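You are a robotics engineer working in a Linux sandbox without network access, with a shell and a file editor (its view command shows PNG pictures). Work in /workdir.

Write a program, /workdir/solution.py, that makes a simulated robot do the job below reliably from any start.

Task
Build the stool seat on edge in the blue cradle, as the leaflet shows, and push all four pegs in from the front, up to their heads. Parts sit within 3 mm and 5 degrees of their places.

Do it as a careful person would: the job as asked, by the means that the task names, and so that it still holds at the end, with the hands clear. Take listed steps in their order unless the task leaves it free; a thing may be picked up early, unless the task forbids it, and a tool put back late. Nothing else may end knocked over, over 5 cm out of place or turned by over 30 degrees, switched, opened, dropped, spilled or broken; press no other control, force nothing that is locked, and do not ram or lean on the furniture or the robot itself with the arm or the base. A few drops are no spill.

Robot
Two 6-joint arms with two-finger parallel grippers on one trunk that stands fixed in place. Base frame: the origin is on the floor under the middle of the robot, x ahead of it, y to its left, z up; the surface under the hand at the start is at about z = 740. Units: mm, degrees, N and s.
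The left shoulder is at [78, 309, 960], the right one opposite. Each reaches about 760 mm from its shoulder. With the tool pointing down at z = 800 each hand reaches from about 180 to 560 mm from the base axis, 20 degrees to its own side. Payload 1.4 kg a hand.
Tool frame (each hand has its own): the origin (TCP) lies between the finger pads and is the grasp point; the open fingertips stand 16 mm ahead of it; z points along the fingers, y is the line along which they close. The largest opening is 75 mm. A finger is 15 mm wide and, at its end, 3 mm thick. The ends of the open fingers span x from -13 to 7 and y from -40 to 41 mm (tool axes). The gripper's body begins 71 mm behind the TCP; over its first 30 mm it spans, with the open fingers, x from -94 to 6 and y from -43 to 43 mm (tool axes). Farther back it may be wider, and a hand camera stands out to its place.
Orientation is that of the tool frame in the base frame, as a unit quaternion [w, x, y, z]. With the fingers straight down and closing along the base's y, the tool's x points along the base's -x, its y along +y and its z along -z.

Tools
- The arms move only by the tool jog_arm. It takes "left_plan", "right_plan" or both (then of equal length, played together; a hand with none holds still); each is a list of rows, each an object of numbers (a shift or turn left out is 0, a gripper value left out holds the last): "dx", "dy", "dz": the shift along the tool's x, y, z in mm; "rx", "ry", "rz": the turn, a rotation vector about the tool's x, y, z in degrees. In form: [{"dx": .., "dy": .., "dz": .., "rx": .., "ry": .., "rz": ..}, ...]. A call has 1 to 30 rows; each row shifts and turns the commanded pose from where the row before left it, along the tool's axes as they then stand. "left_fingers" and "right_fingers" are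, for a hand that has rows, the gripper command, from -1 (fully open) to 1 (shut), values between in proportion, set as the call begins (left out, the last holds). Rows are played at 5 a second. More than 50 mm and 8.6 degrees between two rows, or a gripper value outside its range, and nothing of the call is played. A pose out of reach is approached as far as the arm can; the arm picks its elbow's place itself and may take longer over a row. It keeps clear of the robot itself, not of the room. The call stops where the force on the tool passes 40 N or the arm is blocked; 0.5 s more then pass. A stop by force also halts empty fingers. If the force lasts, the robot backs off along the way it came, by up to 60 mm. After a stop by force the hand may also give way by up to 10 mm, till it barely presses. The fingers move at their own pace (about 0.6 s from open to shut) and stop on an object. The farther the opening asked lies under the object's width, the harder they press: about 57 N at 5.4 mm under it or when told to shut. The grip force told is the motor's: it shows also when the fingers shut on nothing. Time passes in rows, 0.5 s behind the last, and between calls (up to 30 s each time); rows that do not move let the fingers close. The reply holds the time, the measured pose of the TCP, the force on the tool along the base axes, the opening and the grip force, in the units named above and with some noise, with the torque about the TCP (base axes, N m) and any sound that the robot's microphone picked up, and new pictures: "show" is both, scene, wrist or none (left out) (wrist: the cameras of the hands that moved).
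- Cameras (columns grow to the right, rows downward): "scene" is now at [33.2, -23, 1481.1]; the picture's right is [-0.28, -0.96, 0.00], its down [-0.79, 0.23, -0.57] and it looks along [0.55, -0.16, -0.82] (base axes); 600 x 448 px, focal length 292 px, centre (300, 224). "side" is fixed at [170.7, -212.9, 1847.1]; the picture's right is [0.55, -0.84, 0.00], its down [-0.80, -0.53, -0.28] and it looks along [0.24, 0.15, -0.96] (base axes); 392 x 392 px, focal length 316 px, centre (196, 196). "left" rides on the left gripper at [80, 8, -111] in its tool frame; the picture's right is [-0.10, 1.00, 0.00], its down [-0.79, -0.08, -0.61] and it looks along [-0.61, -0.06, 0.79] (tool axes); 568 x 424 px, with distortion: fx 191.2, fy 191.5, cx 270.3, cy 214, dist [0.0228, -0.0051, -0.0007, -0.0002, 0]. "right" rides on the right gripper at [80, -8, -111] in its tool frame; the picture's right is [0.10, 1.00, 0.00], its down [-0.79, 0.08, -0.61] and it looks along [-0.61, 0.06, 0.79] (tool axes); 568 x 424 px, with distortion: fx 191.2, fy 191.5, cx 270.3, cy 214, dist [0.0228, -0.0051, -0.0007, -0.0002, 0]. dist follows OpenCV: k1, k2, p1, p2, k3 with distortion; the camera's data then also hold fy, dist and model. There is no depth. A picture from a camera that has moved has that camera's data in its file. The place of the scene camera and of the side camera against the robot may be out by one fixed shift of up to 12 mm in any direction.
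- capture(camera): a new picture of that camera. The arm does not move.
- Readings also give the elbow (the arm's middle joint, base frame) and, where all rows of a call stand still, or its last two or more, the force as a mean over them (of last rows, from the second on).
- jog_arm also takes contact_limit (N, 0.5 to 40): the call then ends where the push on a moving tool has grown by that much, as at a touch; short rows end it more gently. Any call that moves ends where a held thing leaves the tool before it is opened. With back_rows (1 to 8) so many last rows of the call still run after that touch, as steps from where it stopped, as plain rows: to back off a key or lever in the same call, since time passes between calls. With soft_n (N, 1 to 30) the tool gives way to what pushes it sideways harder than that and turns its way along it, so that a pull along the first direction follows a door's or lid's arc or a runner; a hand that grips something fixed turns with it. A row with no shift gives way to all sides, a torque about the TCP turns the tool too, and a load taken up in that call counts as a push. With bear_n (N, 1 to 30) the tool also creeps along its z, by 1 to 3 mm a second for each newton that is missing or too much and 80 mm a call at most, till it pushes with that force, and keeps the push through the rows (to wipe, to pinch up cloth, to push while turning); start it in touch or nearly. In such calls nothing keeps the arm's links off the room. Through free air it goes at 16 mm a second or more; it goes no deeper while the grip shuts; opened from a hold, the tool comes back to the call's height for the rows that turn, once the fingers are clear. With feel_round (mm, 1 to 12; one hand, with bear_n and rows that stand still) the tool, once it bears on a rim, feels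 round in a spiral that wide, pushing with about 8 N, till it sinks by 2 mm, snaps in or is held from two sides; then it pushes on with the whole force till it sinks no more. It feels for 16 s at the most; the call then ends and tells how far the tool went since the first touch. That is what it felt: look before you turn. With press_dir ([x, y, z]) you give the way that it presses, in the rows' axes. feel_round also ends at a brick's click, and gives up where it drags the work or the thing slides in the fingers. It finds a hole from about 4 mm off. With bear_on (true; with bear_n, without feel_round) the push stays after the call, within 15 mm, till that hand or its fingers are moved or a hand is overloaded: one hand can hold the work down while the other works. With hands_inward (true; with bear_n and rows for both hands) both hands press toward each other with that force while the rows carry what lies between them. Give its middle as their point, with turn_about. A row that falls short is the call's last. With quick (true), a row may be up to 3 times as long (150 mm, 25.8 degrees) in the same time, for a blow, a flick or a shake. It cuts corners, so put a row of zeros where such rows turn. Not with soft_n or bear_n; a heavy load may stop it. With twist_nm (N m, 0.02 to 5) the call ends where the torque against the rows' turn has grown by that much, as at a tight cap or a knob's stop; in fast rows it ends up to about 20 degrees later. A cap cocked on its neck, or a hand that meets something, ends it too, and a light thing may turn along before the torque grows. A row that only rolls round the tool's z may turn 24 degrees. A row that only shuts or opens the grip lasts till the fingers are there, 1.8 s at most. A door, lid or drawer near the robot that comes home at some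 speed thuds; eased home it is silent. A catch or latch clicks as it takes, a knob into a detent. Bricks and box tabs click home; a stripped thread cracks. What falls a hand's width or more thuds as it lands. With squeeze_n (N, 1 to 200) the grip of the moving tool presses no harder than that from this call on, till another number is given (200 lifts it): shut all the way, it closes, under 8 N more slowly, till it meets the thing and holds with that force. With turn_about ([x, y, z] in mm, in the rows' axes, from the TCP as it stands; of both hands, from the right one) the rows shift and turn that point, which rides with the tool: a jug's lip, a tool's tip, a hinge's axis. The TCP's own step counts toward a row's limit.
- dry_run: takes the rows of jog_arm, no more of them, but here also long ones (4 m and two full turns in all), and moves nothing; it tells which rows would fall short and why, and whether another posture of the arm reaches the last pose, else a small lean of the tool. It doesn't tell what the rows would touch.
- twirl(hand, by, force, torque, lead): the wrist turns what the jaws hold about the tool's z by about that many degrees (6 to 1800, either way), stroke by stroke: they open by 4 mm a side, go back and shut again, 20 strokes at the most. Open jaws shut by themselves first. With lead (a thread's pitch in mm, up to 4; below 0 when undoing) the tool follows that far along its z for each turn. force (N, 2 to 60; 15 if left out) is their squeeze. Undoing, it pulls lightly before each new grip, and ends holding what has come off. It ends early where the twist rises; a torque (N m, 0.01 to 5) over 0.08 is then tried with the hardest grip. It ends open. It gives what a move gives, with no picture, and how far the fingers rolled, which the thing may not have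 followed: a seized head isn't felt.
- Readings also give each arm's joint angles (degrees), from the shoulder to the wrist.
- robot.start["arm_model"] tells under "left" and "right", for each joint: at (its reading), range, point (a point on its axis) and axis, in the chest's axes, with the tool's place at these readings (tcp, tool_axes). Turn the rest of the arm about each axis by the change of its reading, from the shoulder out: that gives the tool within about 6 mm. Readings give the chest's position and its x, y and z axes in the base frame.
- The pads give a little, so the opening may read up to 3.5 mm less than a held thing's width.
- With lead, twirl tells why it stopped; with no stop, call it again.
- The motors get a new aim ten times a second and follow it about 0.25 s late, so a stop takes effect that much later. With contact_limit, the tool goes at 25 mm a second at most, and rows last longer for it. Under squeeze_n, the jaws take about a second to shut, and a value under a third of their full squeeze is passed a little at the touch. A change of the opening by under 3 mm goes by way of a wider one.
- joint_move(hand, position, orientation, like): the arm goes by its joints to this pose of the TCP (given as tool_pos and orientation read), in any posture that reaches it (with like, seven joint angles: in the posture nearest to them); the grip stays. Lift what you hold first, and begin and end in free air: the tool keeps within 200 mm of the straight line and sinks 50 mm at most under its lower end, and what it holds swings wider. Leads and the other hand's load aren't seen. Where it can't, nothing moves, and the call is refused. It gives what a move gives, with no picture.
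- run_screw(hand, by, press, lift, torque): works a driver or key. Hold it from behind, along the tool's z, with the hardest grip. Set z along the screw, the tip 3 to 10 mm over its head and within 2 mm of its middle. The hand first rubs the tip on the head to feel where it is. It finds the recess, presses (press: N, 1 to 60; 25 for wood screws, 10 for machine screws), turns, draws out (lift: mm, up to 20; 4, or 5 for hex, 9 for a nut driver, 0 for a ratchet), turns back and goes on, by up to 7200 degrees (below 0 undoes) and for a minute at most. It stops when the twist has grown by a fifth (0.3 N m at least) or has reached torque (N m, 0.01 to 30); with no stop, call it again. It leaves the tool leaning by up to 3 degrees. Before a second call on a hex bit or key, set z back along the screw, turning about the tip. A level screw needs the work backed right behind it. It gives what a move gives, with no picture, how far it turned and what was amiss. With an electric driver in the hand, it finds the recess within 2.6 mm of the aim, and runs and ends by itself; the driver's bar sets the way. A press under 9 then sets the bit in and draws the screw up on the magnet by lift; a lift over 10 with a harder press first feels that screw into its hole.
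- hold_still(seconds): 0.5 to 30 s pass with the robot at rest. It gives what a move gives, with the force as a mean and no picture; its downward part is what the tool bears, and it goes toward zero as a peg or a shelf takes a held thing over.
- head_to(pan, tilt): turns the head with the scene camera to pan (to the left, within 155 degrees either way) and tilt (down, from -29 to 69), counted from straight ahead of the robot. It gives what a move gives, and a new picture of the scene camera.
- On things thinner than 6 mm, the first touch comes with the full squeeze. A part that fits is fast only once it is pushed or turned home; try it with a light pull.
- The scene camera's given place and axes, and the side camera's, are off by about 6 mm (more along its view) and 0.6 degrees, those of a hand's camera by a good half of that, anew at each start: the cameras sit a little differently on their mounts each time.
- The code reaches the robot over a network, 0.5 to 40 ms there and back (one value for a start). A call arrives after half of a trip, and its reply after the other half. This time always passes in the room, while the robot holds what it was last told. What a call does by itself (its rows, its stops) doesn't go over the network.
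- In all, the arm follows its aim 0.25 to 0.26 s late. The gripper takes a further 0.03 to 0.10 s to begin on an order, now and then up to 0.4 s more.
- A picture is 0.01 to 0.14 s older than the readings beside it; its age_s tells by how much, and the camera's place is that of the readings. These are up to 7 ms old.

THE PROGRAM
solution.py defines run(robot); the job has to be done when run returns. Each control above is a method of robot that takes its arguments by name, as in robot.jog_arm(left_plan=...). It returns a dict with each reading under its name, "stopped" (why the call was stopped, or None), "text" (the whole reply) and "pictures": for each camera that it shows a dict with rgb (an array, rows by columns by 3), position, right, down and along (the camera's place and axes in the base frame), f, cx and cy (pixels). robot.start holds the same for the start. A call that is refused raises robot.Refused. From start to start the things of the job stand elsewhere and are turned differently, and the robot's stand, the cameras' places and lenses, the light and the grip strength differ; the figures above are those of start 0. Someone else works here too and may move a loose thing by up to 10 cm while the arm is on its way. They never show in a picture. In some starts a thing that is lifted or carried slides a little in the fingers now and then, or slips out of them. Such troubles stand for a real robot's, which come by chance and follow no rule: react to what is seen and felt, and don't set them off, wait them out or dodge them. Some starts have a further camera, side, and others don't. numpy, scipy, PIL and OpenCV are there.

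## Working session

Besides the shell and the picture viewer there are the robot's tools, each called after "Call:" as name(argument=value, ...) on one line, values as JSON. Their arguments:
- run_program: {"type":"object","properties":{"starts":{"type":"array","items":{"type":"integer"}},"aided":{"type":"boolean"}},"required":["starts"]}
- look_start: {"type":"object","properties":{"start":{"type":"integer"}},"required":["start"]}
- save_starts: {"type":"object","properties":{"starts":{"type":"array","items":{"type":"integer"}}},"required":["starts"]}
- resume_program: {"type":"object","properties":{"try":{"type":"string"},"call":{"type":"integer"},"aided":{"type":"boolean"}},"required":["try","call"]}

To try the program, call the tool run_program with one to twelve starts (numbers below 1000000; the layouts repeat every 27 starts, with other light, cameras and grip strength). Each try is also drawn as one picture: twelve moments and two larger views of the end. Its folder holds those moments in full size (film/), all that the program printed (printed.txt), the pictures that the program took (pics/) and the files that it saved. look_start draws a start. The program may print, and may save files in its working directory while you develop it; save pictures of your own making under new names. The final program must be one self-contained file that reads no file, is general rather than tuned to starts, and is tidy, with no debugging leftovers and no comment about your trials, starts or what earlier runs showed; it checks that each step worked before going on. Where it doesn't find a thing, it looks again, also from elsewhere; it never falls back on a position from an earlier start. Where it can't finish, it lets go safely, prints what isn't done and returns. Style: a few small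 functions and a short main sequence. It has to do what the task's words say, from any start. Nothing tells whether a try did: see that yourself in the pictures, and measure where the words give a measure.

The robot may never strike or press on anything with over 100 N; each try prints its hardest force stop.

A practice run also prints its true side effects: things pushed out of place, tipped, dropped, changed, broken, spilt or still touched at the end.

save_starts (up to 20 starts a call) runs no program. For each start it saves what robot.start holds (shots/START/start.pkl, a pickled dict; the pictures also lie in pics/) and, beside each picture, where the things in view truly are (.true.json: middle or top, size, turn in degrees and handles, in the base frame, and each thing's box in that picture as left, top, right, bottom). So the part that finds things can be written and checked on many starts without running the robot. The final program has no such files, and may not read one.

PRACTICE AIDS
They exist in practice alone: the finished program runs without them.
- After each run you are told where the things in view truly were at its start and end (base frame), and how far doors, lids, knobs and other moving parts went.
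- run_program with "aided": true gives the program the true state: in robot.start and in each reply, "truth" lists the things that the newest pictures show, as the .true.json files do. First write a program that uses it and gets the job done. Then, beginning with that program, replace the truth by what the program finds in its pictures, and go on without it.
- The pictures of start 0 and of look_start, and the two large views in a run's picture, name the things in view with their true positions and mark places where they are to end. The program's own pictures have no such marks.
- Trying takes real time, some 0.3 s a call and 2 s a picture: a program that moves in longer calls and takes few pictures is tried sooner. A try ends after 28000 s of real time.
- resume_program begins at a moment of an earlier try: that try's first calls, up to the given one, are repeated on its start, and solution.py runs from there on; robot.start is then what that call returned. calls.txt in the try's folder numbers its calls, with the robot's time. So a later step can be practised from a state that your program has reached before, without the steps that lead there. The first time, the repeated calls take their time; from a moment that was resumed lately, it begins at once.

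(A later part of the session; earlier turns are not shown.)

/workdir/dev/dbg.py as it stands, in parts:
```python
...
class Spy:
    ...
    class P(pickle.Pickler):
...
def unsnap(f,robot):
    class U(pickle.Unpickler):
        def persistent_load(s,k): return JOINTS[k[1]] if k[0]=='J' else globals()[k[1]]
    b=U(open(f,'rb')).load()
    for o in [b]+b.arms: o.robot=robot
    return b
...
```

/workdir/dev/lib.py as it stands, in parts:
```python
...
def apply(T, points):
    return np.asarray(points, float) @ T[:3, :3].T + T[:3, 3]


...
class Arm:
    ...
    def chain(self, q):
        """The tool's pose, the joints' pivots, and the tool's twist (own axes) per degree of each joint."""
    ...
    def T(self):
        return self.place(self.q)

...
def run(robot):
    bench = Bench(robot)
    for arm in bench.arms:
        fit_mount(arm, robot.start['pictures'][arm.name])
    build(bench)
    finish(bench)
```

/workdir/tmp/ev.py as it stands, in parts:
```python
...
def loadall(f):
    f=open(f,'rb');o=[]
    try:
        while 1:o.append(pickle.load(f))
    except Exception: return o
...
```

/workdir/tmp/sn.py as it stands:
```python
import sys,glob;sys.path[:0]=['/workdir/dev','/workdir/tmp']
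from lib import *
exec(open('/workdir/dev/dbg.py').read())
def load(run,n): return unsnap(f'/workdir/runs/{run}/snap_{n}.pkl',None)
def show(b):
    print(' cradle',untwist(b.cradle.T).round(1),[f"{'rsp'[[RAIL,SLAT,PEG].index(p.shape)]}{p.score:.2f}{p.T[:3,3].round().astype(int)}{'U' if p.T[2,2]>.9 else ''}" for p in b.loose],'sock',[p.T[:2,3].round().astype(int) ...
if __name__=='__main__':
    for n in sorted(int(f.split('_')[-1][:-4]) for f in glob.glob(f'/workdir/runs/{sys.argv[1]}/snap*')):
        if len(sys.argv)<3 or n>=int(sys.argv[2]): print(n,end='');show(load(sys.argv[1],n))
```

View /workdir/tmp/m.png

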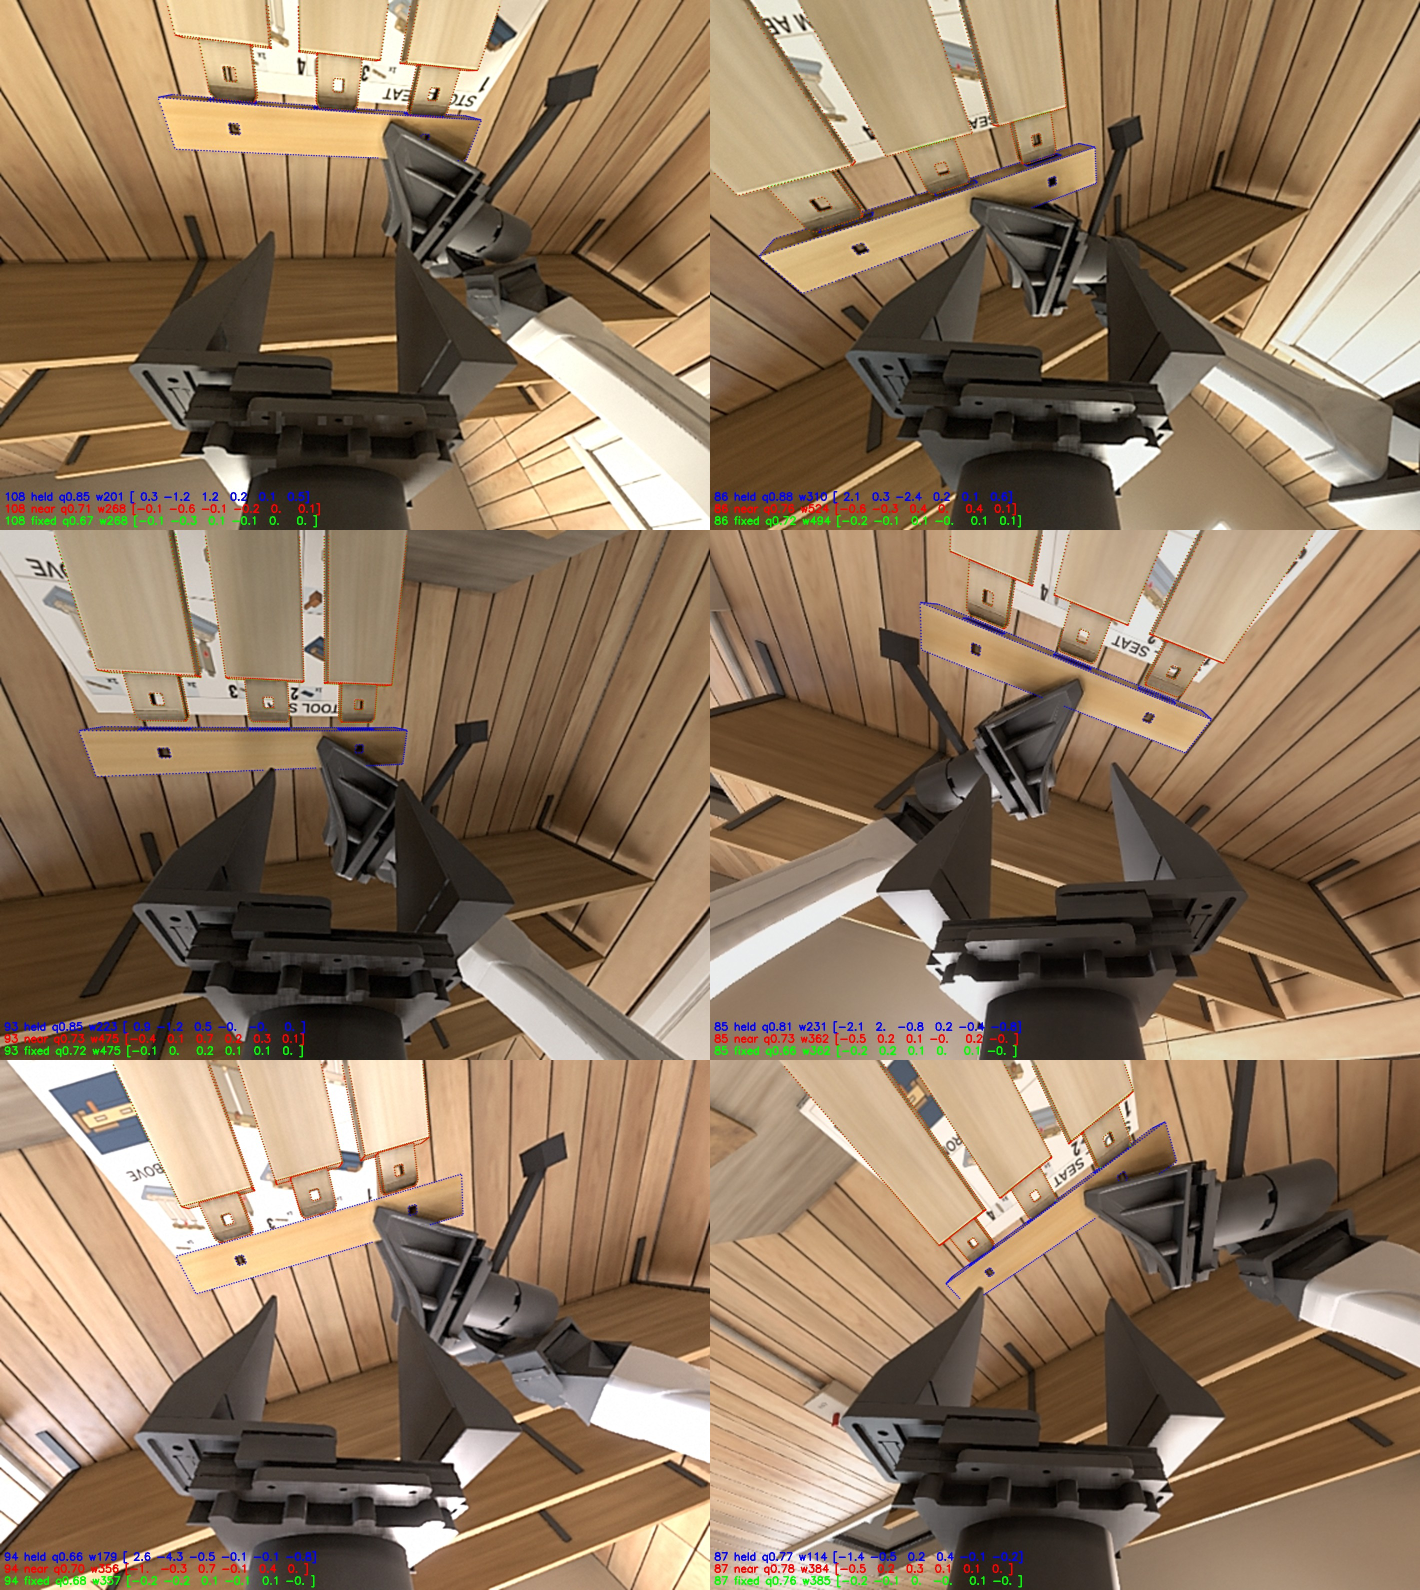

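```bash
cd /workdir; for s in 64 65 68 69; do echo == $s; awk '/## top rail/{f=1} /## left peg/{f=0} f' runs/042_start$s/fits.txt | grep -B30 -m4 "sway" | grep -A30 -m1 "sway" >/dev/null; awk '/## top rail/{f=1} /## left peg/{f=0} f' runs/042_start$s/fits.txt | awk '/sway/{g=1} g' | grep "e=\|sway\|held\|SLID" | head -11 | sed -E 's/  +/ /g' | cut -c1-170; done
```

```text
== 64
 r [-2.4 8.6 58.5 0.4 -0.1 0.7] [59. 8.7] sway [ 0.1 -0.1 0. 0.1]
 l e=[-0.21 1.05 -0.13 -0.81 -0.85 0.24] side=[-1 -1 1 -1 -1 1] run=[0.8 1.3 6.5 5.2 0.8 0.8] -> [ 2.1 -0.3 -6.5]
108 held q0.85 w201 [ 0.3 -1.2 1.2 0.2 0.1 0.5]
 r [ 0.7 -1.1 29.1 -0.5 0.3 -0.6] [30. 1.6] sway [-0.1 -0.3 0.1 0. ]
 l e=[-0.16 0.51 -1.17 -0.01 -1.34 -0.53] side=[-1 -1 1 -1 -1 1] run=[0.8 1.7 9.5 7.8 0.8 0.8] -> [ 1.3 -1.3 4.6]
109 held q0.83 w196 [ 0.5 -0.4 -0. 0.5 -0.1 -0.4]
 r [-2.8 -0.4 27.5 -1.2 -0.7 -1.2] [29.3 4.4] sway [ 1.5 -0.5 -0.4 0.5]
 l e=[ 0.15 1.45 -1.5 1.09 -0.26 -0.44] side=[-1 -1 1 -1 -1 1] run=[0.8 1.5 6.9 5.4 0.8 0.8] -> [ 0.1 -2. -6.4]
110 held q0.85 w204 [ 0.7 -0.3 0. -0.2 -0.1 0.1]
 r [ 1.2 -2.4 28.5 0. 0.8 -0.4] [28.5 2.4] sway [0.3 0.1 0.1 0.1]
 l e=[0.09 0.77 0.12 0.34 0.6 0.1 ] side=[-1 -1 1 -1 -1 1] run=[0.8 1.8 6.7 5.3 0.8 0.8] -> [ 0. 0.2 -9.8]
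== 65
 r [-1.9 4.5 55.4 0.5 -0.1 1. ] [56.2 4.7] sway [ 0.1 -0.1 -0. 0.4]
 l e=[-0.09 0.43 0.31 -0.18 -0. 0.24] side=[-1 -1 1 -1 -1 -1] run=[0.8 0.8 5.5 4.7 0.8 0.8] -> [ 0.1 0.7 -5.1]
86 held q0.88 w310 [ 2.1 0.3 -2.4 0.2 0.1 0.6]
 r [ 0.4 3.8 30.2 0.3 0.4 -0.1] [30.8 3.9] sway [ 0.3 -0.1 -0.1 0.4]
 l e=[-0.05 0.34 -0.29 0.62 0.06 -0.25] side=[-1 -1 1 -1 -1 -1] run=[0.8 0.8 5.4 4.7 0.8 0.8] -> [-0.4 0.8 -2.1]
87 held q0.86 w368 [ 0. -0.4 0.3 0.1 0. 0.2]
 r [-0.4 0.6 33.7 0.3 0.6 -0. ] [34.1 0.7] sway [ 0.1 -0.1 -0. 0.1]
 l e=[-0.05 0.43 -0.66 0.41 -0.05 -0.09] side=[-1 -1 1 -1 -1 -1] run=[0.8 1.1 8. 7. 0.8 0.8] -> [ 1.1 0. -0.4]
88 held q0.87 w296 [-0.2 0.2 -0.2 0.1 0. -0.1]
 r [ 0.3 0.2 21.8 0. 0. -0.1] [21.9 0.4] sway [ 0.4 -0. -0. 0.2]
 l e=[-0.02 0.21 -0.21 0.01 -0.1 0.01] side=[-1 -1 1 -1 -1 -1] run=[0. 0.2 2.2 2.2 0. 0. ] -> [ 0.6 -0.2 -0.4]
== 68
 r [ 0.2 5.8 55.3 0.7 -2. 0. ] [56.4 6. ] sway [ 0.3 -0.1 -0. 0.2]
 l e=[ 0.14 0.63 -0.56 0.44 0.1 0.34] side=[-1 -1 1 -1 -1 1] run=[0.8 0.8 5.2 4.5 1.1 1.8] -> [-0.2 -1.2 -3. ]
94 held q0.66 w179 [ 2.6 -4.3 -0.5 -0.1 -0.1 -0.8]
 r [-4.3 0.5 30.9 0.2 1.2 0.6] [31.2 5.5] sway [ 0.5 -0. -0. 0.4]
 l e=[-0.05 0.98 -0.36 0.29 -0.65 -0.36] side=[-1 -1 1 -1 -1 1] run=[0.8 0.9 5.6 4.7 0.8 0.8] -> [-0. -1. -6.1]
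95 held q0.79 w176 [ 0.5 -1.7 1. 0.2 -0.1 -0.4]
 r [-1.9 -1.4 29.3 -0.1 1.2 -0.4] [29.6 2.9] sway [ 0.3 -0.2 -0.2 0.3]
 l e=[-0.07 0.78 -0.41 0.44 0.12 -0.14] side=[-1 -1 1 -1 -1 1] run=[0.8 0.9 5.7 4.8 0.8 0.8] -> [ 1. 0.6 -5.5]
96 held q0.71 w172 [ 0.4 -0.3 -0.5 0.2 0. 0. ]
 r [ 0.9 1.1 29.9 0.5 0.8 -0.1] [30.6 1.2] sway [ 0.1 -0. 0. 0.2]
 l e=[ 0.01 0.56 -0.28 0.47 0.1 -0.37] side=[-1 -1 1 -1 -1 1] run=[0.8 1.6 8.3 7.2 0.8 0.8] -> [ 0.1 0.2 -4.3]
== 69
 r [-6. -2. 49. -0.1 2. -0.4] [49.2 7.1] sway [ 0.1 -0. -0. 0.1]
 l e=[ 0.28 0.76 0.55 -1.37 0.03 0.07] side=[-1 -1 1 -1 1 1] run=[0.8 0.9 5.1 5.8 0.8 0.8] -> [ 2.3 -2.4 -8. ]
87 held q0.77 w114 [-1.4 -0.5 0.2 0.4 -0.1 -0.2]
 r [ 1.3 -3. 29.2 -0.1 0.3 -0.5] [29.3 3. ] sway [ 0.2 -0.1 0.2 0.2]
 l e=[ 0.04 0.85 -0.31 0.44 -0.05 -0.72] side=[-1 -1 1 -1 1 1] run=[0.8 0.8 5. 4.5 0.8 0.8] -> [ 0.6 -0.4 -5.1]
88 held q0.77 w135 [ 0.3 0.2 0. -0. -0. 0.1]
 r [ 0.9 -0.2 30.4 0. 0.3 -0.3] [30.5 1.4] sway [-0.1 -0.2 0.4 0.1]
 l e=[ 0.1 0.06 -1.42 0.64 0.04 -0.34] side=[-1 -1 1 -1 1 1] run=[0.8 1. 7.5 6.8 0.8 0.8] -> [ 2.2 -0.9 6.1]
89 held q0.72 w113 [-0.2 -0.3 -0.3 0.1 -0. -0.4]
 r [ 0.3 -0.8 28.6 -0.1 -0.9 -0.1] [28.7 0.9] sway [ 0.6 -0. 0.1 0.3]
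 l e=[ 0.05 -0.45 -0.84 -0. 0. 0.09] side=[-1 1 1 -1 1 1] run=[0.1 0.5 0.9 0.5 0. 0. ] -> [ 1.9 -0.5 7.6]
```

```bash
cd /workdir; cat > tmp/sag.py <<'E'
import pickle,glob,numpy as np
from ev import loadall
np.set_printoptions(suppress=True,precision=2,linewidth=200)
K=np.array([40,40,40,5,5,5.]);out=[]
for d in sorted(glob.glob('/workdir/runs/032_*')+glob.glob('/workdir/runs/042_*')):
    R=loadall(d+'/joints.pkl');last={};k=0
    for r in R:
        p=last.get(r['arm'])
        if p is not None and r['load'] and not p['load'] and not r['free']:
            f=r['T'][2,:3];u=np.degrees(f@np.degrees(r['J'][:3])/1000/K)
            out.append((k,u,r['e'],r['side'],r['run'],r['T'][2,3]));k+=1
        last[r['arm']]=r
for name,sel in (('rail',lambda o:o[0]==0),('slat',lambda o:o[5]>850 and o[5]<920),('peg',lambda o:o[0]>4 and o[5]<830)):
    S=[o for o in out if sel(o)];u=np.array([o[1] for o in S]);e=np.array([o[2] for o in S]);run=np.array([o[4] for o in S]);side=np.array([o[3] for o in S])
    print(name,len(S))
    for j in (1,2,3):
        m=run[:,j]>.6
        print('  J',j+1,m.sum(),'u',u[m,j].mean().round(2),'e',e[m,j].mean().round(2),'sd',e[m,j].std().round(2),'side',side[m,j].mean().round(2),'w',(-e[m,j].mean()/u[m,j].mean()).round(2))
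E
cd tmp; python3 sag.py
```

```text
rail 16
  J 2 16 u -0.6 e 0.79 sd 0.4 side -1.0 w 1.32
  J 3 15 u -0.38 e 0.1 sd 0.27 side -1.0 w 0.27
  J 4 16 u -0.75 e 0.36 sd 0.28 side 1.0 w 0.49
slat 48
  J 2 48 u -0.63 e 0.47 sd 0.57 side -1.0 w 0.75
  J 3 47 u -0.51 e 0.28 sd 0.29 side -1.0 w 0.55
  J 4 48 u -2.18 e 0.54 sd 0.51 side 1.0 w 0.25
peg 55
  J 2 55 u -0.61 e 0.61 sd 0.57 side -1.0 w 0.99
  J 3 55 u -0.43 e -0.24 sd 0.67 side -1.0 w -0.56
  J 4 55 u -1.41 e 0.0 sd 0.45 side 1.0 w 0.0
```

```bash
cd /workdir; cat > tmp/fr.py <<'E'
import pickle,glob,numpy as np
from ev import loadall
np.set_printoptions(suppress=True,precision=2,linewidth=200)
out=[]
for d in sorted(glob.glob('/workdir/runs/032_*')+glob.glob('/workdir/runs/042_*')):
    R=loadall(d+'/joints.pkl');last={};pp={}
    for r in R:
        a=r['arm'];p=last.get(a)
        if p is not None and a in pp and np.abs(p['q']-pp[a]['q']).max()<7 and p['free'] and p['load']==r['load'] and np.abs(r['q']-p['q']).max()<15:
            rad=np.hypot(r['T'][0,3]-78,abs(r['T'][1,3]-(309 if a=='left' else -309)))
            for j in range(6):
                if p['side'][j]*r['side'][j]<0 and min(p['run'][j],r['run'][j])>.7 and abs(p['e'][j])<p['run'][j]-.1 and abs(r['e'][j])<r['run'][j]-.1:
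                    out.append((j,rad,(r['lead'][j]-p['lead'][j])*r['side'][j]/2,int(d[-2:])+100*(a=='left')))
        if p is not None: pp[a]=p
        last[a]=r
O=np.array(out)
for j in range(6):
    s=f'J{j+1} '
    for lo,hi in ((0,380),(380,440),(440,500),(500,560),(560,800)):
        m=(O[:,0]==j)&(O[:,1]>=lo)&(O[:,1]<hi)
        if m.sum()>2: s+=f'| {lo}: n{m.sum()} {np.median(O[m,2]):.2f}±{O[m,2].std():.2f} '
    print(s)
m=O[:,0]==1
print({int(k):(round(np.median(O[m&(O[:,3]==k),2]),2),int((m&(O[:,3]==k)).sum())) for k in np.unique(O[m,3])})
E
cd tmp; python3 fr.py | sed 's/np.float64//g'
```

```text
J1 
J2 
J3 | 500: n4 1.20±0.49 
J4 | 380: n6 1.45±0.19 | 440: n5 1.24±0.26 | 500: n5 1.47±0.40 
J5 | 500: n4 1.05±0.07 
J6 
{68: ((1.59), 1), 168: ((2.6), 1), 171: ((1.54), 1)}
```

```bash
cd /workdir; cat > tmp/fr.py <<'E'
import pickle,glob,numpy as np
from ev import loadall
np.set_printoptions(suppress=True,precision=2,linewidth=200)
out=[]
for d in sorted(glob.glob('/workdir/runs/032_*')+glob.glob('/workdir/runs/042_*')):
    for r in loadall(d+'/joints.pkl'):
        a=r['arm'];W=r['T'][:3,3]+r['T'][:3,:3]@(-44,0,-150);rad=np.hypot(W[0]-78,W[1]-(309 if a=='left' else -309))
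        if r['free']: out.append((rad,r['run'].max()>12,*r['side'],*r['run'],*r['e'],*r['lead']))
O=np.array(out);side,run,e,lead=O[:,2:8],O[:,8:14],O[:,14:20],O[:,20:26]
for j in (1,2,3):
  for long in (1,0):
    for sd in (1,-1):
        s=f'J{j+1} long{long} side{sd:+d} '
        for lo,hi in ((0,250),(250,330),(330,410),(410,480),(480,800)):
            m=(O[:,0]>=lo)&(O[:,0]<hi)&(side[:,j]==sd)&(run[:,j]>.7)&(O[:,1]==long)
            s+=f'| n{m.sum():3d} e{e[m,j].mean():+.2f} L{lead[m,j].mean():+.2f}±{lead[m,j].std():.2f}' if m.sum()>4 else '|'+' '*25
        print(s)
E
cd tmp; python3 fr.py
```

```text
J2 long1 side+1 | n 28 e+0.50 L+0.82±0.46| n268 e+0.25 L+1.09±0.34| n292 e+0.13 L+1.25±0.34| n164 e+0.00 L+1.44±0.29| n 74 e-0.17 L+1.60±0.46
J2 long1 side-1 | n 15 e-0.52 L-0.99±0.55| n374 e-0.14 L-1.26±0.38| n 93 e+0.00 L-1.59±0.33| n 39 e+0.42 L-2.06±0.30| n  9 e+0.46 L-2.09±0.35
J2 long0 side+1 | n  7 e+0.17 L+0.96±0.23| n 77 e-0.01 L+1.28±0.27| n268 e-0.03 L+1.42±0.24| n180 e-0.04 L+1.40±0.33| n210 e+0.01 L+1.20±0.62
J2 long0 side-1 |                         |                         |                         | n 19 e+0.36 L-1.96±0.53| n 18 e+0.65 L-2.33±0.62
J3 long1 side+1 | n 33 e+0.10 L+0.95±0.37| n370 e+0.18 L+0.87±0.52| n209 e-0.04 L+1.08±0.40| n 76 e+0.04 L+0.97±0.43| n 26 e+0.39 L+0.60±0.53
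J3 long1 side-1 | n 10 e-0.13 L-0.89±0.21| n282 e+0.25 L-1.31±0.58| n174 e+0.10 L-1.15±0.39| n132 e-0.03 L-0.99±0.53| n 59 e-0.01 L-0.97±0.83
J3 long0 side+1 |                         | n 39 e+0.06 L+0.96±0.21| n104 e+0.04 L+1.01±0.27| n119 e+0.02 L+1.04±0.38| n201 e-0.09 L+1.16±0.69
J3 long0 side-1 |                         | n 38 e-0.01 L-1.18±0.34| n170 e-0.02 L-1.09±0.31| n 85 e+0.06 L-1.19±0.43| n 26 e-0.01 L-1.02±0.62
J4 long1 side+1 |                         | n438 e-0.06 L+1.34±0.49| n 75 e-0.02 L+1.33±0.47| n 62 e+0.21 L+1.12±0.36| n 56 e+0.38 L+0.95±0.51
J4 long1 side-1 | n 41 e-0.11 L-1.10±0.51| n222 e-0.12 L-1.17±0.49| n313 e-0.00 L-1.29±0.59| n147 e-0.08 L-1.27±0.45| n 29 e+0.05 L-1.39±0.57
J4 long0 side+1 |                         | n  5 e-0.31 L+1.52±0.32| n109 e-0.15 L+1.43±0.36| n 72 e-0.01 L+1.38±0.34| n 18 e-0.19 L+1.49±0.61
J4 long0 side-1 | n  6 e-0.00 L-1.26±0.25| n 72 e-0.13 L-1.09±0.38| n162 e-0.01 L-1.30±0.39| n132 e-0.04 L-1.16±0.41| n211 e+0.02 L-1.21±0.80
```

```bash
cd /workdir; cat > tmp/fr2.py <<'E'
import pickle,glob,numpy as np
from ev import loadall
from sn import *
b=load('042_start71',0) if 0 else unsnap(sorted(glob.glob('/workdir/runs/042_start71/snap*'))[0],None)
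A={a.name:a for a in b.arms};out=[]
for d in sorted(glob.glob('/workdir/runs/032_*')+glob.glob('/workdir/runs/042_*')):
    for r in loadall(d+'/joints.pkl'):
        if not r['free'] or r['run'].max()<12: continue
        a=A[r['arm']];T,P,J=a.chain(r['q']);h=P[3,:2]-P[0,:2];h/=norm(h)
        rad=(np.vstack([P[2],P[3],apply(T,(-44,0,-90))])[:,:2]-P[1,:2])@h
        ld=T[2,:3]@(J[:3]+np.radians(np.cross(J[3:].T,[-40,0,-90])).T)/5
        out.append((*rad,r['load'],*r['side'],*r['run'],*r['lead'],*ld,int(d[-2:])+100*(a.name=='left')))
O=np.array(out);side,run,lead,ld,key=O[:,4:10],O[:,10:16],O[:,16:22],O[:,22:28],O[:,28]
for j in range(6):
    m=run[:,j]>2;s=side[m,j]
    for name,F in (('const',[s,s*0+1]),('load',[s,s*np.abs(ld[m,j]),s*0+1,ld[m,j]]),('load+held',[s,s*np.abs(ld[m,j]),s*0+1,ld[m,j],ld[m,j]*O[m,3]]))+((('rad',[s,s*O[m,0]/400,s*O[m,1]/400,s*O[m,2]/400,s*0+1,O[m,2]/400]),) if j==1 else ()):
        X=np.array(F).T;c=np.linalg.lstsq(X,lead[m,j],rcond=None)[0];res=lead[m,j]-X@c
        print(j+1,name,c.round(2),res.std().round(3),'|ld|',np.abs(ld[m,j]).mean().round(2))
    print('   per arm',np.round([(res*s)[key[m]==k].mean() for k in np.unique(key)],1)[:20])
E
cd tmp; python3 fr2.py
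```

```text
1 const [0.47 0.04] 0.246 |ld| 0.0
1 load [ 0.47 -0.    0.04 -0.  ] 0.246 |ld| 0.0
1 load+held [ 0.47 -0.    0.04 -0.   -0.  ] 0.246 |ld| 0.0
   per arm [-0.   0.  -0.1  0.2  0.  -0.  -0.1  0.   0.  -0.1  0.  -0.1  0.1  0.1  0.  -0.2 -0.  -0.   0.1  0. ]
2 const [ 1.31 -0.05] 0.409 |ld| 1.24
2 load [0.28 0.88 0.07 0.2 ] 0.353 |ld| 1.24
2 load+held [0.26 0.89 0.05 0.17 0.04] 0.353 |ld| 1.24
2 rad [ 0.54  0.66  0.14  0.69  0.14 -0.36] 0.347 |ld| 1.24
   per arm [ 0.   0.1  0.1 -0.1 -0.2 -0.1  0.  -0.   0.1 -0.1  0.1  0.1  0.1 -0.   0.  -0.  -0.1  0.  -0.1 -0.2]
3 const [ 1.06 -0.11] 0.527 |ld| 0.99
3 load [ 1.11 -0.05 -0.42 -0.31] 0.526 |ld| 0.99
3 load+held [ 1.13 -0.08 -0.53 -0.44  0.15] 0.524 |ld| 0.99
   per arm [-0.1  0.  -0.1 -0.  -0.1 -0.   0.1  0.2  0.   0.1  0.  -0.   0.  -0.  -0.   0.3 -0.3  0.1  0.1 -0.1]
4 const [1.26 0.02] 0.515 |ld| 0.21
4 load [1.2  0.09 0.12 0.45] 0.512 |ld| 0.21
4 load+held [1.2  0.27 0.11 0.15 0.85] 0.506 |ld| 0.21
   per arm [ 0.1  0.2 -0.1  0.3  0.4  0.  -0.2  0.3 -0.1 -0.2  0.   0.2  0.1  0.   0.2  0.1 -0.2 -0.1 -0.2 -0.1]
5 const [1.06 0.06] 0.394 |ld| 0.04
5 load [1.01 0.13 0.07 1.3 ] 0.386 |ld| 0.04
5 load+held [1.01 0.24 0.06 1.01 0.7 ] 0.386 |ld| 0.04
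   per arm [-0.  -0.1 -0.1 -0.1  0.1  0.1  0.1 -0.  -0.1  0.   0.   0.   0.   0.1 -0.2  0.2 -0.2 -0.1 -0.1 -0.1]
6 const [0.85 0.08] 0.329 |ld| 0.0
6 load [ 0.84  6.81  0.08 -2.25] 0.328 |ld| 0.0
6 load+held [ 0.84  7.04  0.08 -2.81  2.57] 0.328 |ld| 0.0
   per arm [ 0.1 -0.   0.   0.1 -0.1  0.2 -0.   0.1 -0.1  0.1 -0.1 -0.  -0.2 -0.  -0.   0.2 -0.2  0.1  0.   0.1]
```

```bash
cd /workdir; for s in 66 68 69 70; do echo == $s; grep -n "out of reach" runs/042_start$s/fits.txt | grep -v "Setback\|call " | cut -c1-330;  grep -A1 "^head pan" runs/042_start$s/fits.txt | cut -c1-250 | head; grep -A14 "^!!" runs/042_start$s/fits.txt | grep -o "in [a-z_]*$" | tr '\n' ' '; echo; done
```

```text
== 66
850:right hand out of reach, approached as far as the arm can: row 5 (row 5: the arm would meet the other arm; short by 4.0 mm and 0.0 degrees)
919:right hand out of reach, approached as far as the arm can: row 16 (row 16: the arm would meet the other arm; short by 3.0 mm and 0.0 degrees)
950:right hand out of reach, approached as far as the arm can: row 18 (row 18: the arm would meet the other arm; short by 3.0 mm and 0.0 degrees)
head pan, tilt: [3.1, 49.3] [ 49.14  34.5   72.93  29.74 127.48  29.26] [ 52.69  29.32  78.46  31.56 130.49  33.3 ]
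!! recent call last):
--
head pan, tilt: [3.1, 49.3] [ 49.15  34.61  73.61  28.33 127.97  28.79] [ 50.2   33.58  74.74  28.95 128.49  30.  ]
     r e=[ 0.94  0.65 -0.15 -0.15 -0.44  0.83] side=[-1  1 -1 -1 -1 -1] run=[4.6 5.7 8.  1.2 3.  4.6] -> [-5.9  9.2 -5.1]
--
head pan, tilt: [3.1, 49.3] [ 48.59  35.32  72.61  28.27 127.61  28.23] [ 49.85  33.72  74.68  29.48 128.18  29.6 ]
     r e=[ 1.16  0.08  0.81  0.45 -0.39  0.98] side=[-1  1 -1 -1 -1 -1] run=[ 6.1  6.3 10.4  1.3  3.3  5.7] -> [-10.8   6.4  -7.3]
in build in press_home in settle in follow in play in build in press_home in build in insert 
== 68
316:left hand out of reach, approached as far as the arm can: row 9 (row 9: the arm would meet the other arm; short by 4.0 mm and 0.0 degrees)
head pan, tilt: [-9.7, 51.7] [ 51.25  44.18  91.95 -13.38 139.11  30.38] [ 52.7   40.49  89.08  -8.41 140.6   28.8 ]
!! ench, joint)
in insert in push_in in settle in follow in play in build in insert 
== 69
561:left hand out of reach, approached as far as the arm can: row 2 (row 2: the arm can't take that pose from this posture; short by 12.0 mm and 2.0 degrees)
619:left hand out of reach, approached as far as the arm can: row 22 (row 22: the arm would meet the robot's body; short by 11.0 mm and 2.0 degrees)
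head pan, tilt: [-0.1, 56.4] [ 20.31 -23.52 123.9   15.25  70.51  22.24] [-51.4  -54.99 105.12  -4.39  46.7  -38.09]
!! ^^^^^^^^^^
--
head pan, tilt: [-0.1, 56.4] [-43.6  -25.47  47.02  35.04  46.04   9.89] [-62.8  -31.21  34.    32.3   36.61   0.5 ]
!! ^^^^^^^^^^
in insert in fetch in hand_over in close_on in travel in insert in fetch in hand_over in close_on in travel 
== 70
546:left hand out of reach, approached as far as the arm can: row 9 (row 9: the arm can't take that pose from this posture; short by 18.0 mm and 2.0 degrees)
head pan, tilt: [2.2, 51.9] [ 53.55 -13.97  99.77  46.04  83.62 -46.51] [ 51.29 -45.21  79.09  66.    79.21 -57.1 ]
!! ^^^^^^^^^^
in insert in fetch in hand_over in close_on in travel in build in press_home 
```

```bash
cd /workdir; ls; wc -l src/*; cp -r src src_v5; cat src/a_geometry.py src/b_shapes.py
```

```text
dev
pics
runs
shots
solution.py
src
src_v1
src_v2
src_v3
src_v4
start0
tmp
   71 src/a_geometry.py
   96 src/b_shapes.py
  174 src/c_tracker.py
  271 src/d_arm.py
  195 src/e_bench.py
  136 src/f_finding.py
  139 src/g_grasps.py
  278 src/h_steps.py
  226 src/i_joining.py
 1586 total
"""Builds the stool seat on edge in the cradle: rail, three slats, top rail, four pegs.

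Every part is found and tracked by fitting the edges of its model to the camera pictures. The
arms are soft and their readings inexact, so each arm is calibrated on the cradle as it works,
and every part is lined up by sight before it is pushed home. Units: mm, degrees, N.
"""
import contextlib
import functools
import itertools

import cv2
import numpy as np
from numpy.linalg import inv, norm, solve
from scipy.ndimage import gaussian_filter
from scipy.spatial import ConvexHull, cKDTree
from scipy.spatial.transform import Rotation

RNG = np.random.default_rng(0)
EYE = np.eye(4)
UP = np.array([0., 0., 1.])
SIDES = (-1, 1)


class Setback(Exception):
    """A step did not work out; the job goes on from what the cameras then show."""


# ---------------------------------------------------------------- poses

def pose(position=(0, 0, 0), axes=EYE[:3, :3]):
    T = np.eye(4)
    T[:3, :3], T[:3, 3] = axes, position
    return T


def twist(v):
    """The pose of a shift v[:3] and a rotation vector v[3:]."""
    return pose(v[:3], cv2.Rodrigues(np.radians(np.array(v[3:], float)))[0])


def untwist(T):
    return np.r_[T[:3, 3], Rotation.from_matrix(T[:3, :3]).as_rotvec(degrees=True)]


def shift(x=0, y=0, z=0):
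    return pose((x, y, z))


def turn(x=0, y=0, z=0):
    return twist((0, 0, 0, x, y, z))


def apply(T, points):
    return np.asarray(points, float) @ T[:3, :3].T + T[:3, 3]


def adjoint(T):
    """Turns small twists in the frame T into twists in the frame that T is given in."""
    A = np.zeros((6, 6))
    A[:3, :3] = A[3:, 3:] = T[:3, :3]
    A[:3, 3:] = np.radians(np.cross(T[:3, 3], T[:3, :3].T).T)
    return A


def spread(*sigmas):
    """The covariance of a twist, from six deviations or one for shifts and one for turns."""
    return np.diag(np.repeat(np.square(sigmas, dtype=float), 6 // len(sigmas)))


def box(x0, x1, y0, y1, z0, z1):
    return list(itertools.product((x0, x1), (y0, y1), (z0, z1)))


# ---------------------------------------------------------------- models of the things

class Shape:
    """Convex solids and flat marks, with points sampled along their edges."""

    def __init__(self, solids, marks=(), spacing=2.5):
        solids = [np.array(corners, float) for corners in solids]
        self.bounds = [(v.min(0), v.max(0)) for v in solids]
        self.hulls, edges = [], []
        for v in solids:
            planes = ConvexHull(v).equations
            planes = planes[np.unique(planes.round(4) + 0., axis=0, return_index=True)[1]]
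            on = np.abs(v @ planes[:, :3].T + planes[:, 3]) < 1e-3
            self.hulls.append(planes)
            edges += [(v[i], v[j], planes[on[i] & on[j]]) for i in range(len(v)) for j in range(i)
                      if (on[i] & on[j]).sum() == 2]
        for line, normal in marks:
            line, plane = np.array(line, float), np.r_[normal, -np.dot(normal, line[0])]
            edges += [(a, b, np.array([plane, plane])) for a, b in zip(line, line[1:])]
        samples = [(a + (b - a) * (k + .5) / n, (b - a) / n, faces, number)
                   for number, (a, b, faces) in enumerate(edges)
                   for n in [int(norm(b - a) / spacing)] for k in range(n)]
        self.points, self.steps, self.faces, self.edge = map(np.array, zip(*samples))
        self.size = norm(self.points, axis=1).max()
        bend = (self.faces[:, 0, :3] * self.faces[:, 1, :3]).sum(1)
        self.blunt = (bend > .5) & (bend < .9999)

    @property
    def core(self):
        """Some points well inside the main solid."""
        low, high = self.bounds[0]
        return (low + high) / 2 + (high - low) * np.array(list(itertools.product((-.3, .3), (-.4, -.15, .15, .4), (-.3, .3))))

    def holds(self, points):
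        return np.any([(points @ planes[:, :3].T + planes[:, 3] < 0).all(1) for planes in self.hulls], 0)

    def hides(self, eye, points):
        """Which of the points the solids hide from the eye."""
        result = np.zeros(len(points), bool)
        for planes in self.hulls:
            rate = (points - eye) @ planes[:, :3].T + 1e-9
            t = -(planes[:, :3] @ eye + planes[:, 3] + .3) / rate
            result |= np.where(rate < 0, t, 0).max(1) < np.where(rate > 0, t, 1).min(1).clip(None, 1)
        return result


def opening(axis, level, centre, half):
    """The rim of a rectangular hole in the face that lies at that level along the axis."""
    rim = np.array([(-1, -1), (1, -1), (1, 1), (-1, 1), (-1, -1)]) * half + centre
    return np.insert(rim.astype(float), axis, level, axis=1), np.sign(level) * np.eye(3)[axis]


def tapered(axis, *sections):
    """The corners of a bar along the axis; a section is its level and two half widths."""
    return [np.insert(np.array([a * u, b * v], float), axis, level)
            for level, u, v in sections for a in SIDES for b in SIDES]


def cradle_solids():
    solids = [box(-70.3, 66.8, -140, 140, 3.4, 20.1), box(-23.8, 28.3, -135, 135, 20.1, 33.2)]
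    for s in SIDES:
        solids.append([(x, s * y, z) for y in (40.4, 110.8) for x, z in
                       ((12.9, 33.2), (23.2, 33.2), (23.2, 60), (15.9, 60), (12.9, 57))])
        solids.append([(x, s * y, z) for x in (-19.6, 19.8) for y, z in
                       ((116.2, 33.2), (133.6, 33.2), (133.6, 50), (120.3, 50), (116.2, 47))])
        solids.append([(x, s * y, z) for y in (98.4, 114.7) for x, z in
                       ((-13, 33.2), (-23.1, 33.2), (-23.1, 41), (-15.1, 41), (-13, 39))])
    return solids


# In the cradle's axes: x from the front to the back, y along the rails, z up.
PITCH = 72
CRADLE = Shape(cradle_solids(), spacing=3)
RAIL = Shape([box(-12, 12, -115, 115, -15, 15)],
             [opening(2, 15 * s, (0, y), (4.25, 15.25)) for s in SIDES for y in (-PITCH, 0, PITCH)]
             + [opening(0, 12 * s, (y, 0), (3.4, 3.4)) for s in SIDES for y in (-PITCH, PITCH)], 2)
SLAT_SOLIDS = [box(-6.8, 6.8, -26.8, 26.8, -79.5, 79.5),
               *(tapered(2, (79.5 * s, 4, 15), (106 * s, 4, 15), (109 * s, 2.25, 13.25)) for s in SIDES)]
SLAT_HOLES = [opening(0, 4 * s, (0, z), (3.65, 3.65)) for s in SIDES for z in (-95, 95)]
SOCKET_SOLID = box(-21, 21, -32, 32, -110, -81)
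SLAT, SOCKET = Shape(SLAT_SOLIDS, SLAT_HOLES, 1.5), Shape([SOCKET_SOLID])
STORED_SLAT = Shape([*SLAT_SOLIDS[::2], SOCKET_SOLID], SLAT_HOLES[1::2])
PEG = Shape([box(-22.5, -.7, -6.55, 6.55, -6.55, 6.55), tapered(0, (-.7, 3, 3), (19.5, 3, 3), (22.5, 1.5, 1.5))],
            spacing=1)
FLIPS = [EYE, turn(x=180), turn(y=180), turn(z=180)]
SYMMETRIES = {RAIL: FLIPS, SLAT: FLIPS, PEG: [turn(x=a) for a in (0, 90, 180, 270)]}

# In the tool's axes; a finger's y counts from its pad.
FINGER_OUTLINE = np.array([(-62, 3.7, -40), (-6.5, -.5, 14), (6.9, .2, 16), (4, 5.1, 13),
                           (4, 6.35, -2), (3, 13.2, -18), (2, 25.8, -45)])
FINGER_SECTIONS = np.array([(16, -12, 7, 3), (-2, -26, 6, 6.5), (-45, -66, 3, 26), (-68, -86, 2, 31)])
FINGERS = [Shape([[(x, s * y, z) for z, x0, x1, thick in FINGER_SECTIONS for x in (x0, x1) for y in (0, thick)]],
                 spacing=20) for s in SIDES]
PALM = Shape([box(-94, 6, -45, 45, -101, -62), box(-76, -12, -32, 32, -170, -101)], spacing=20)
```

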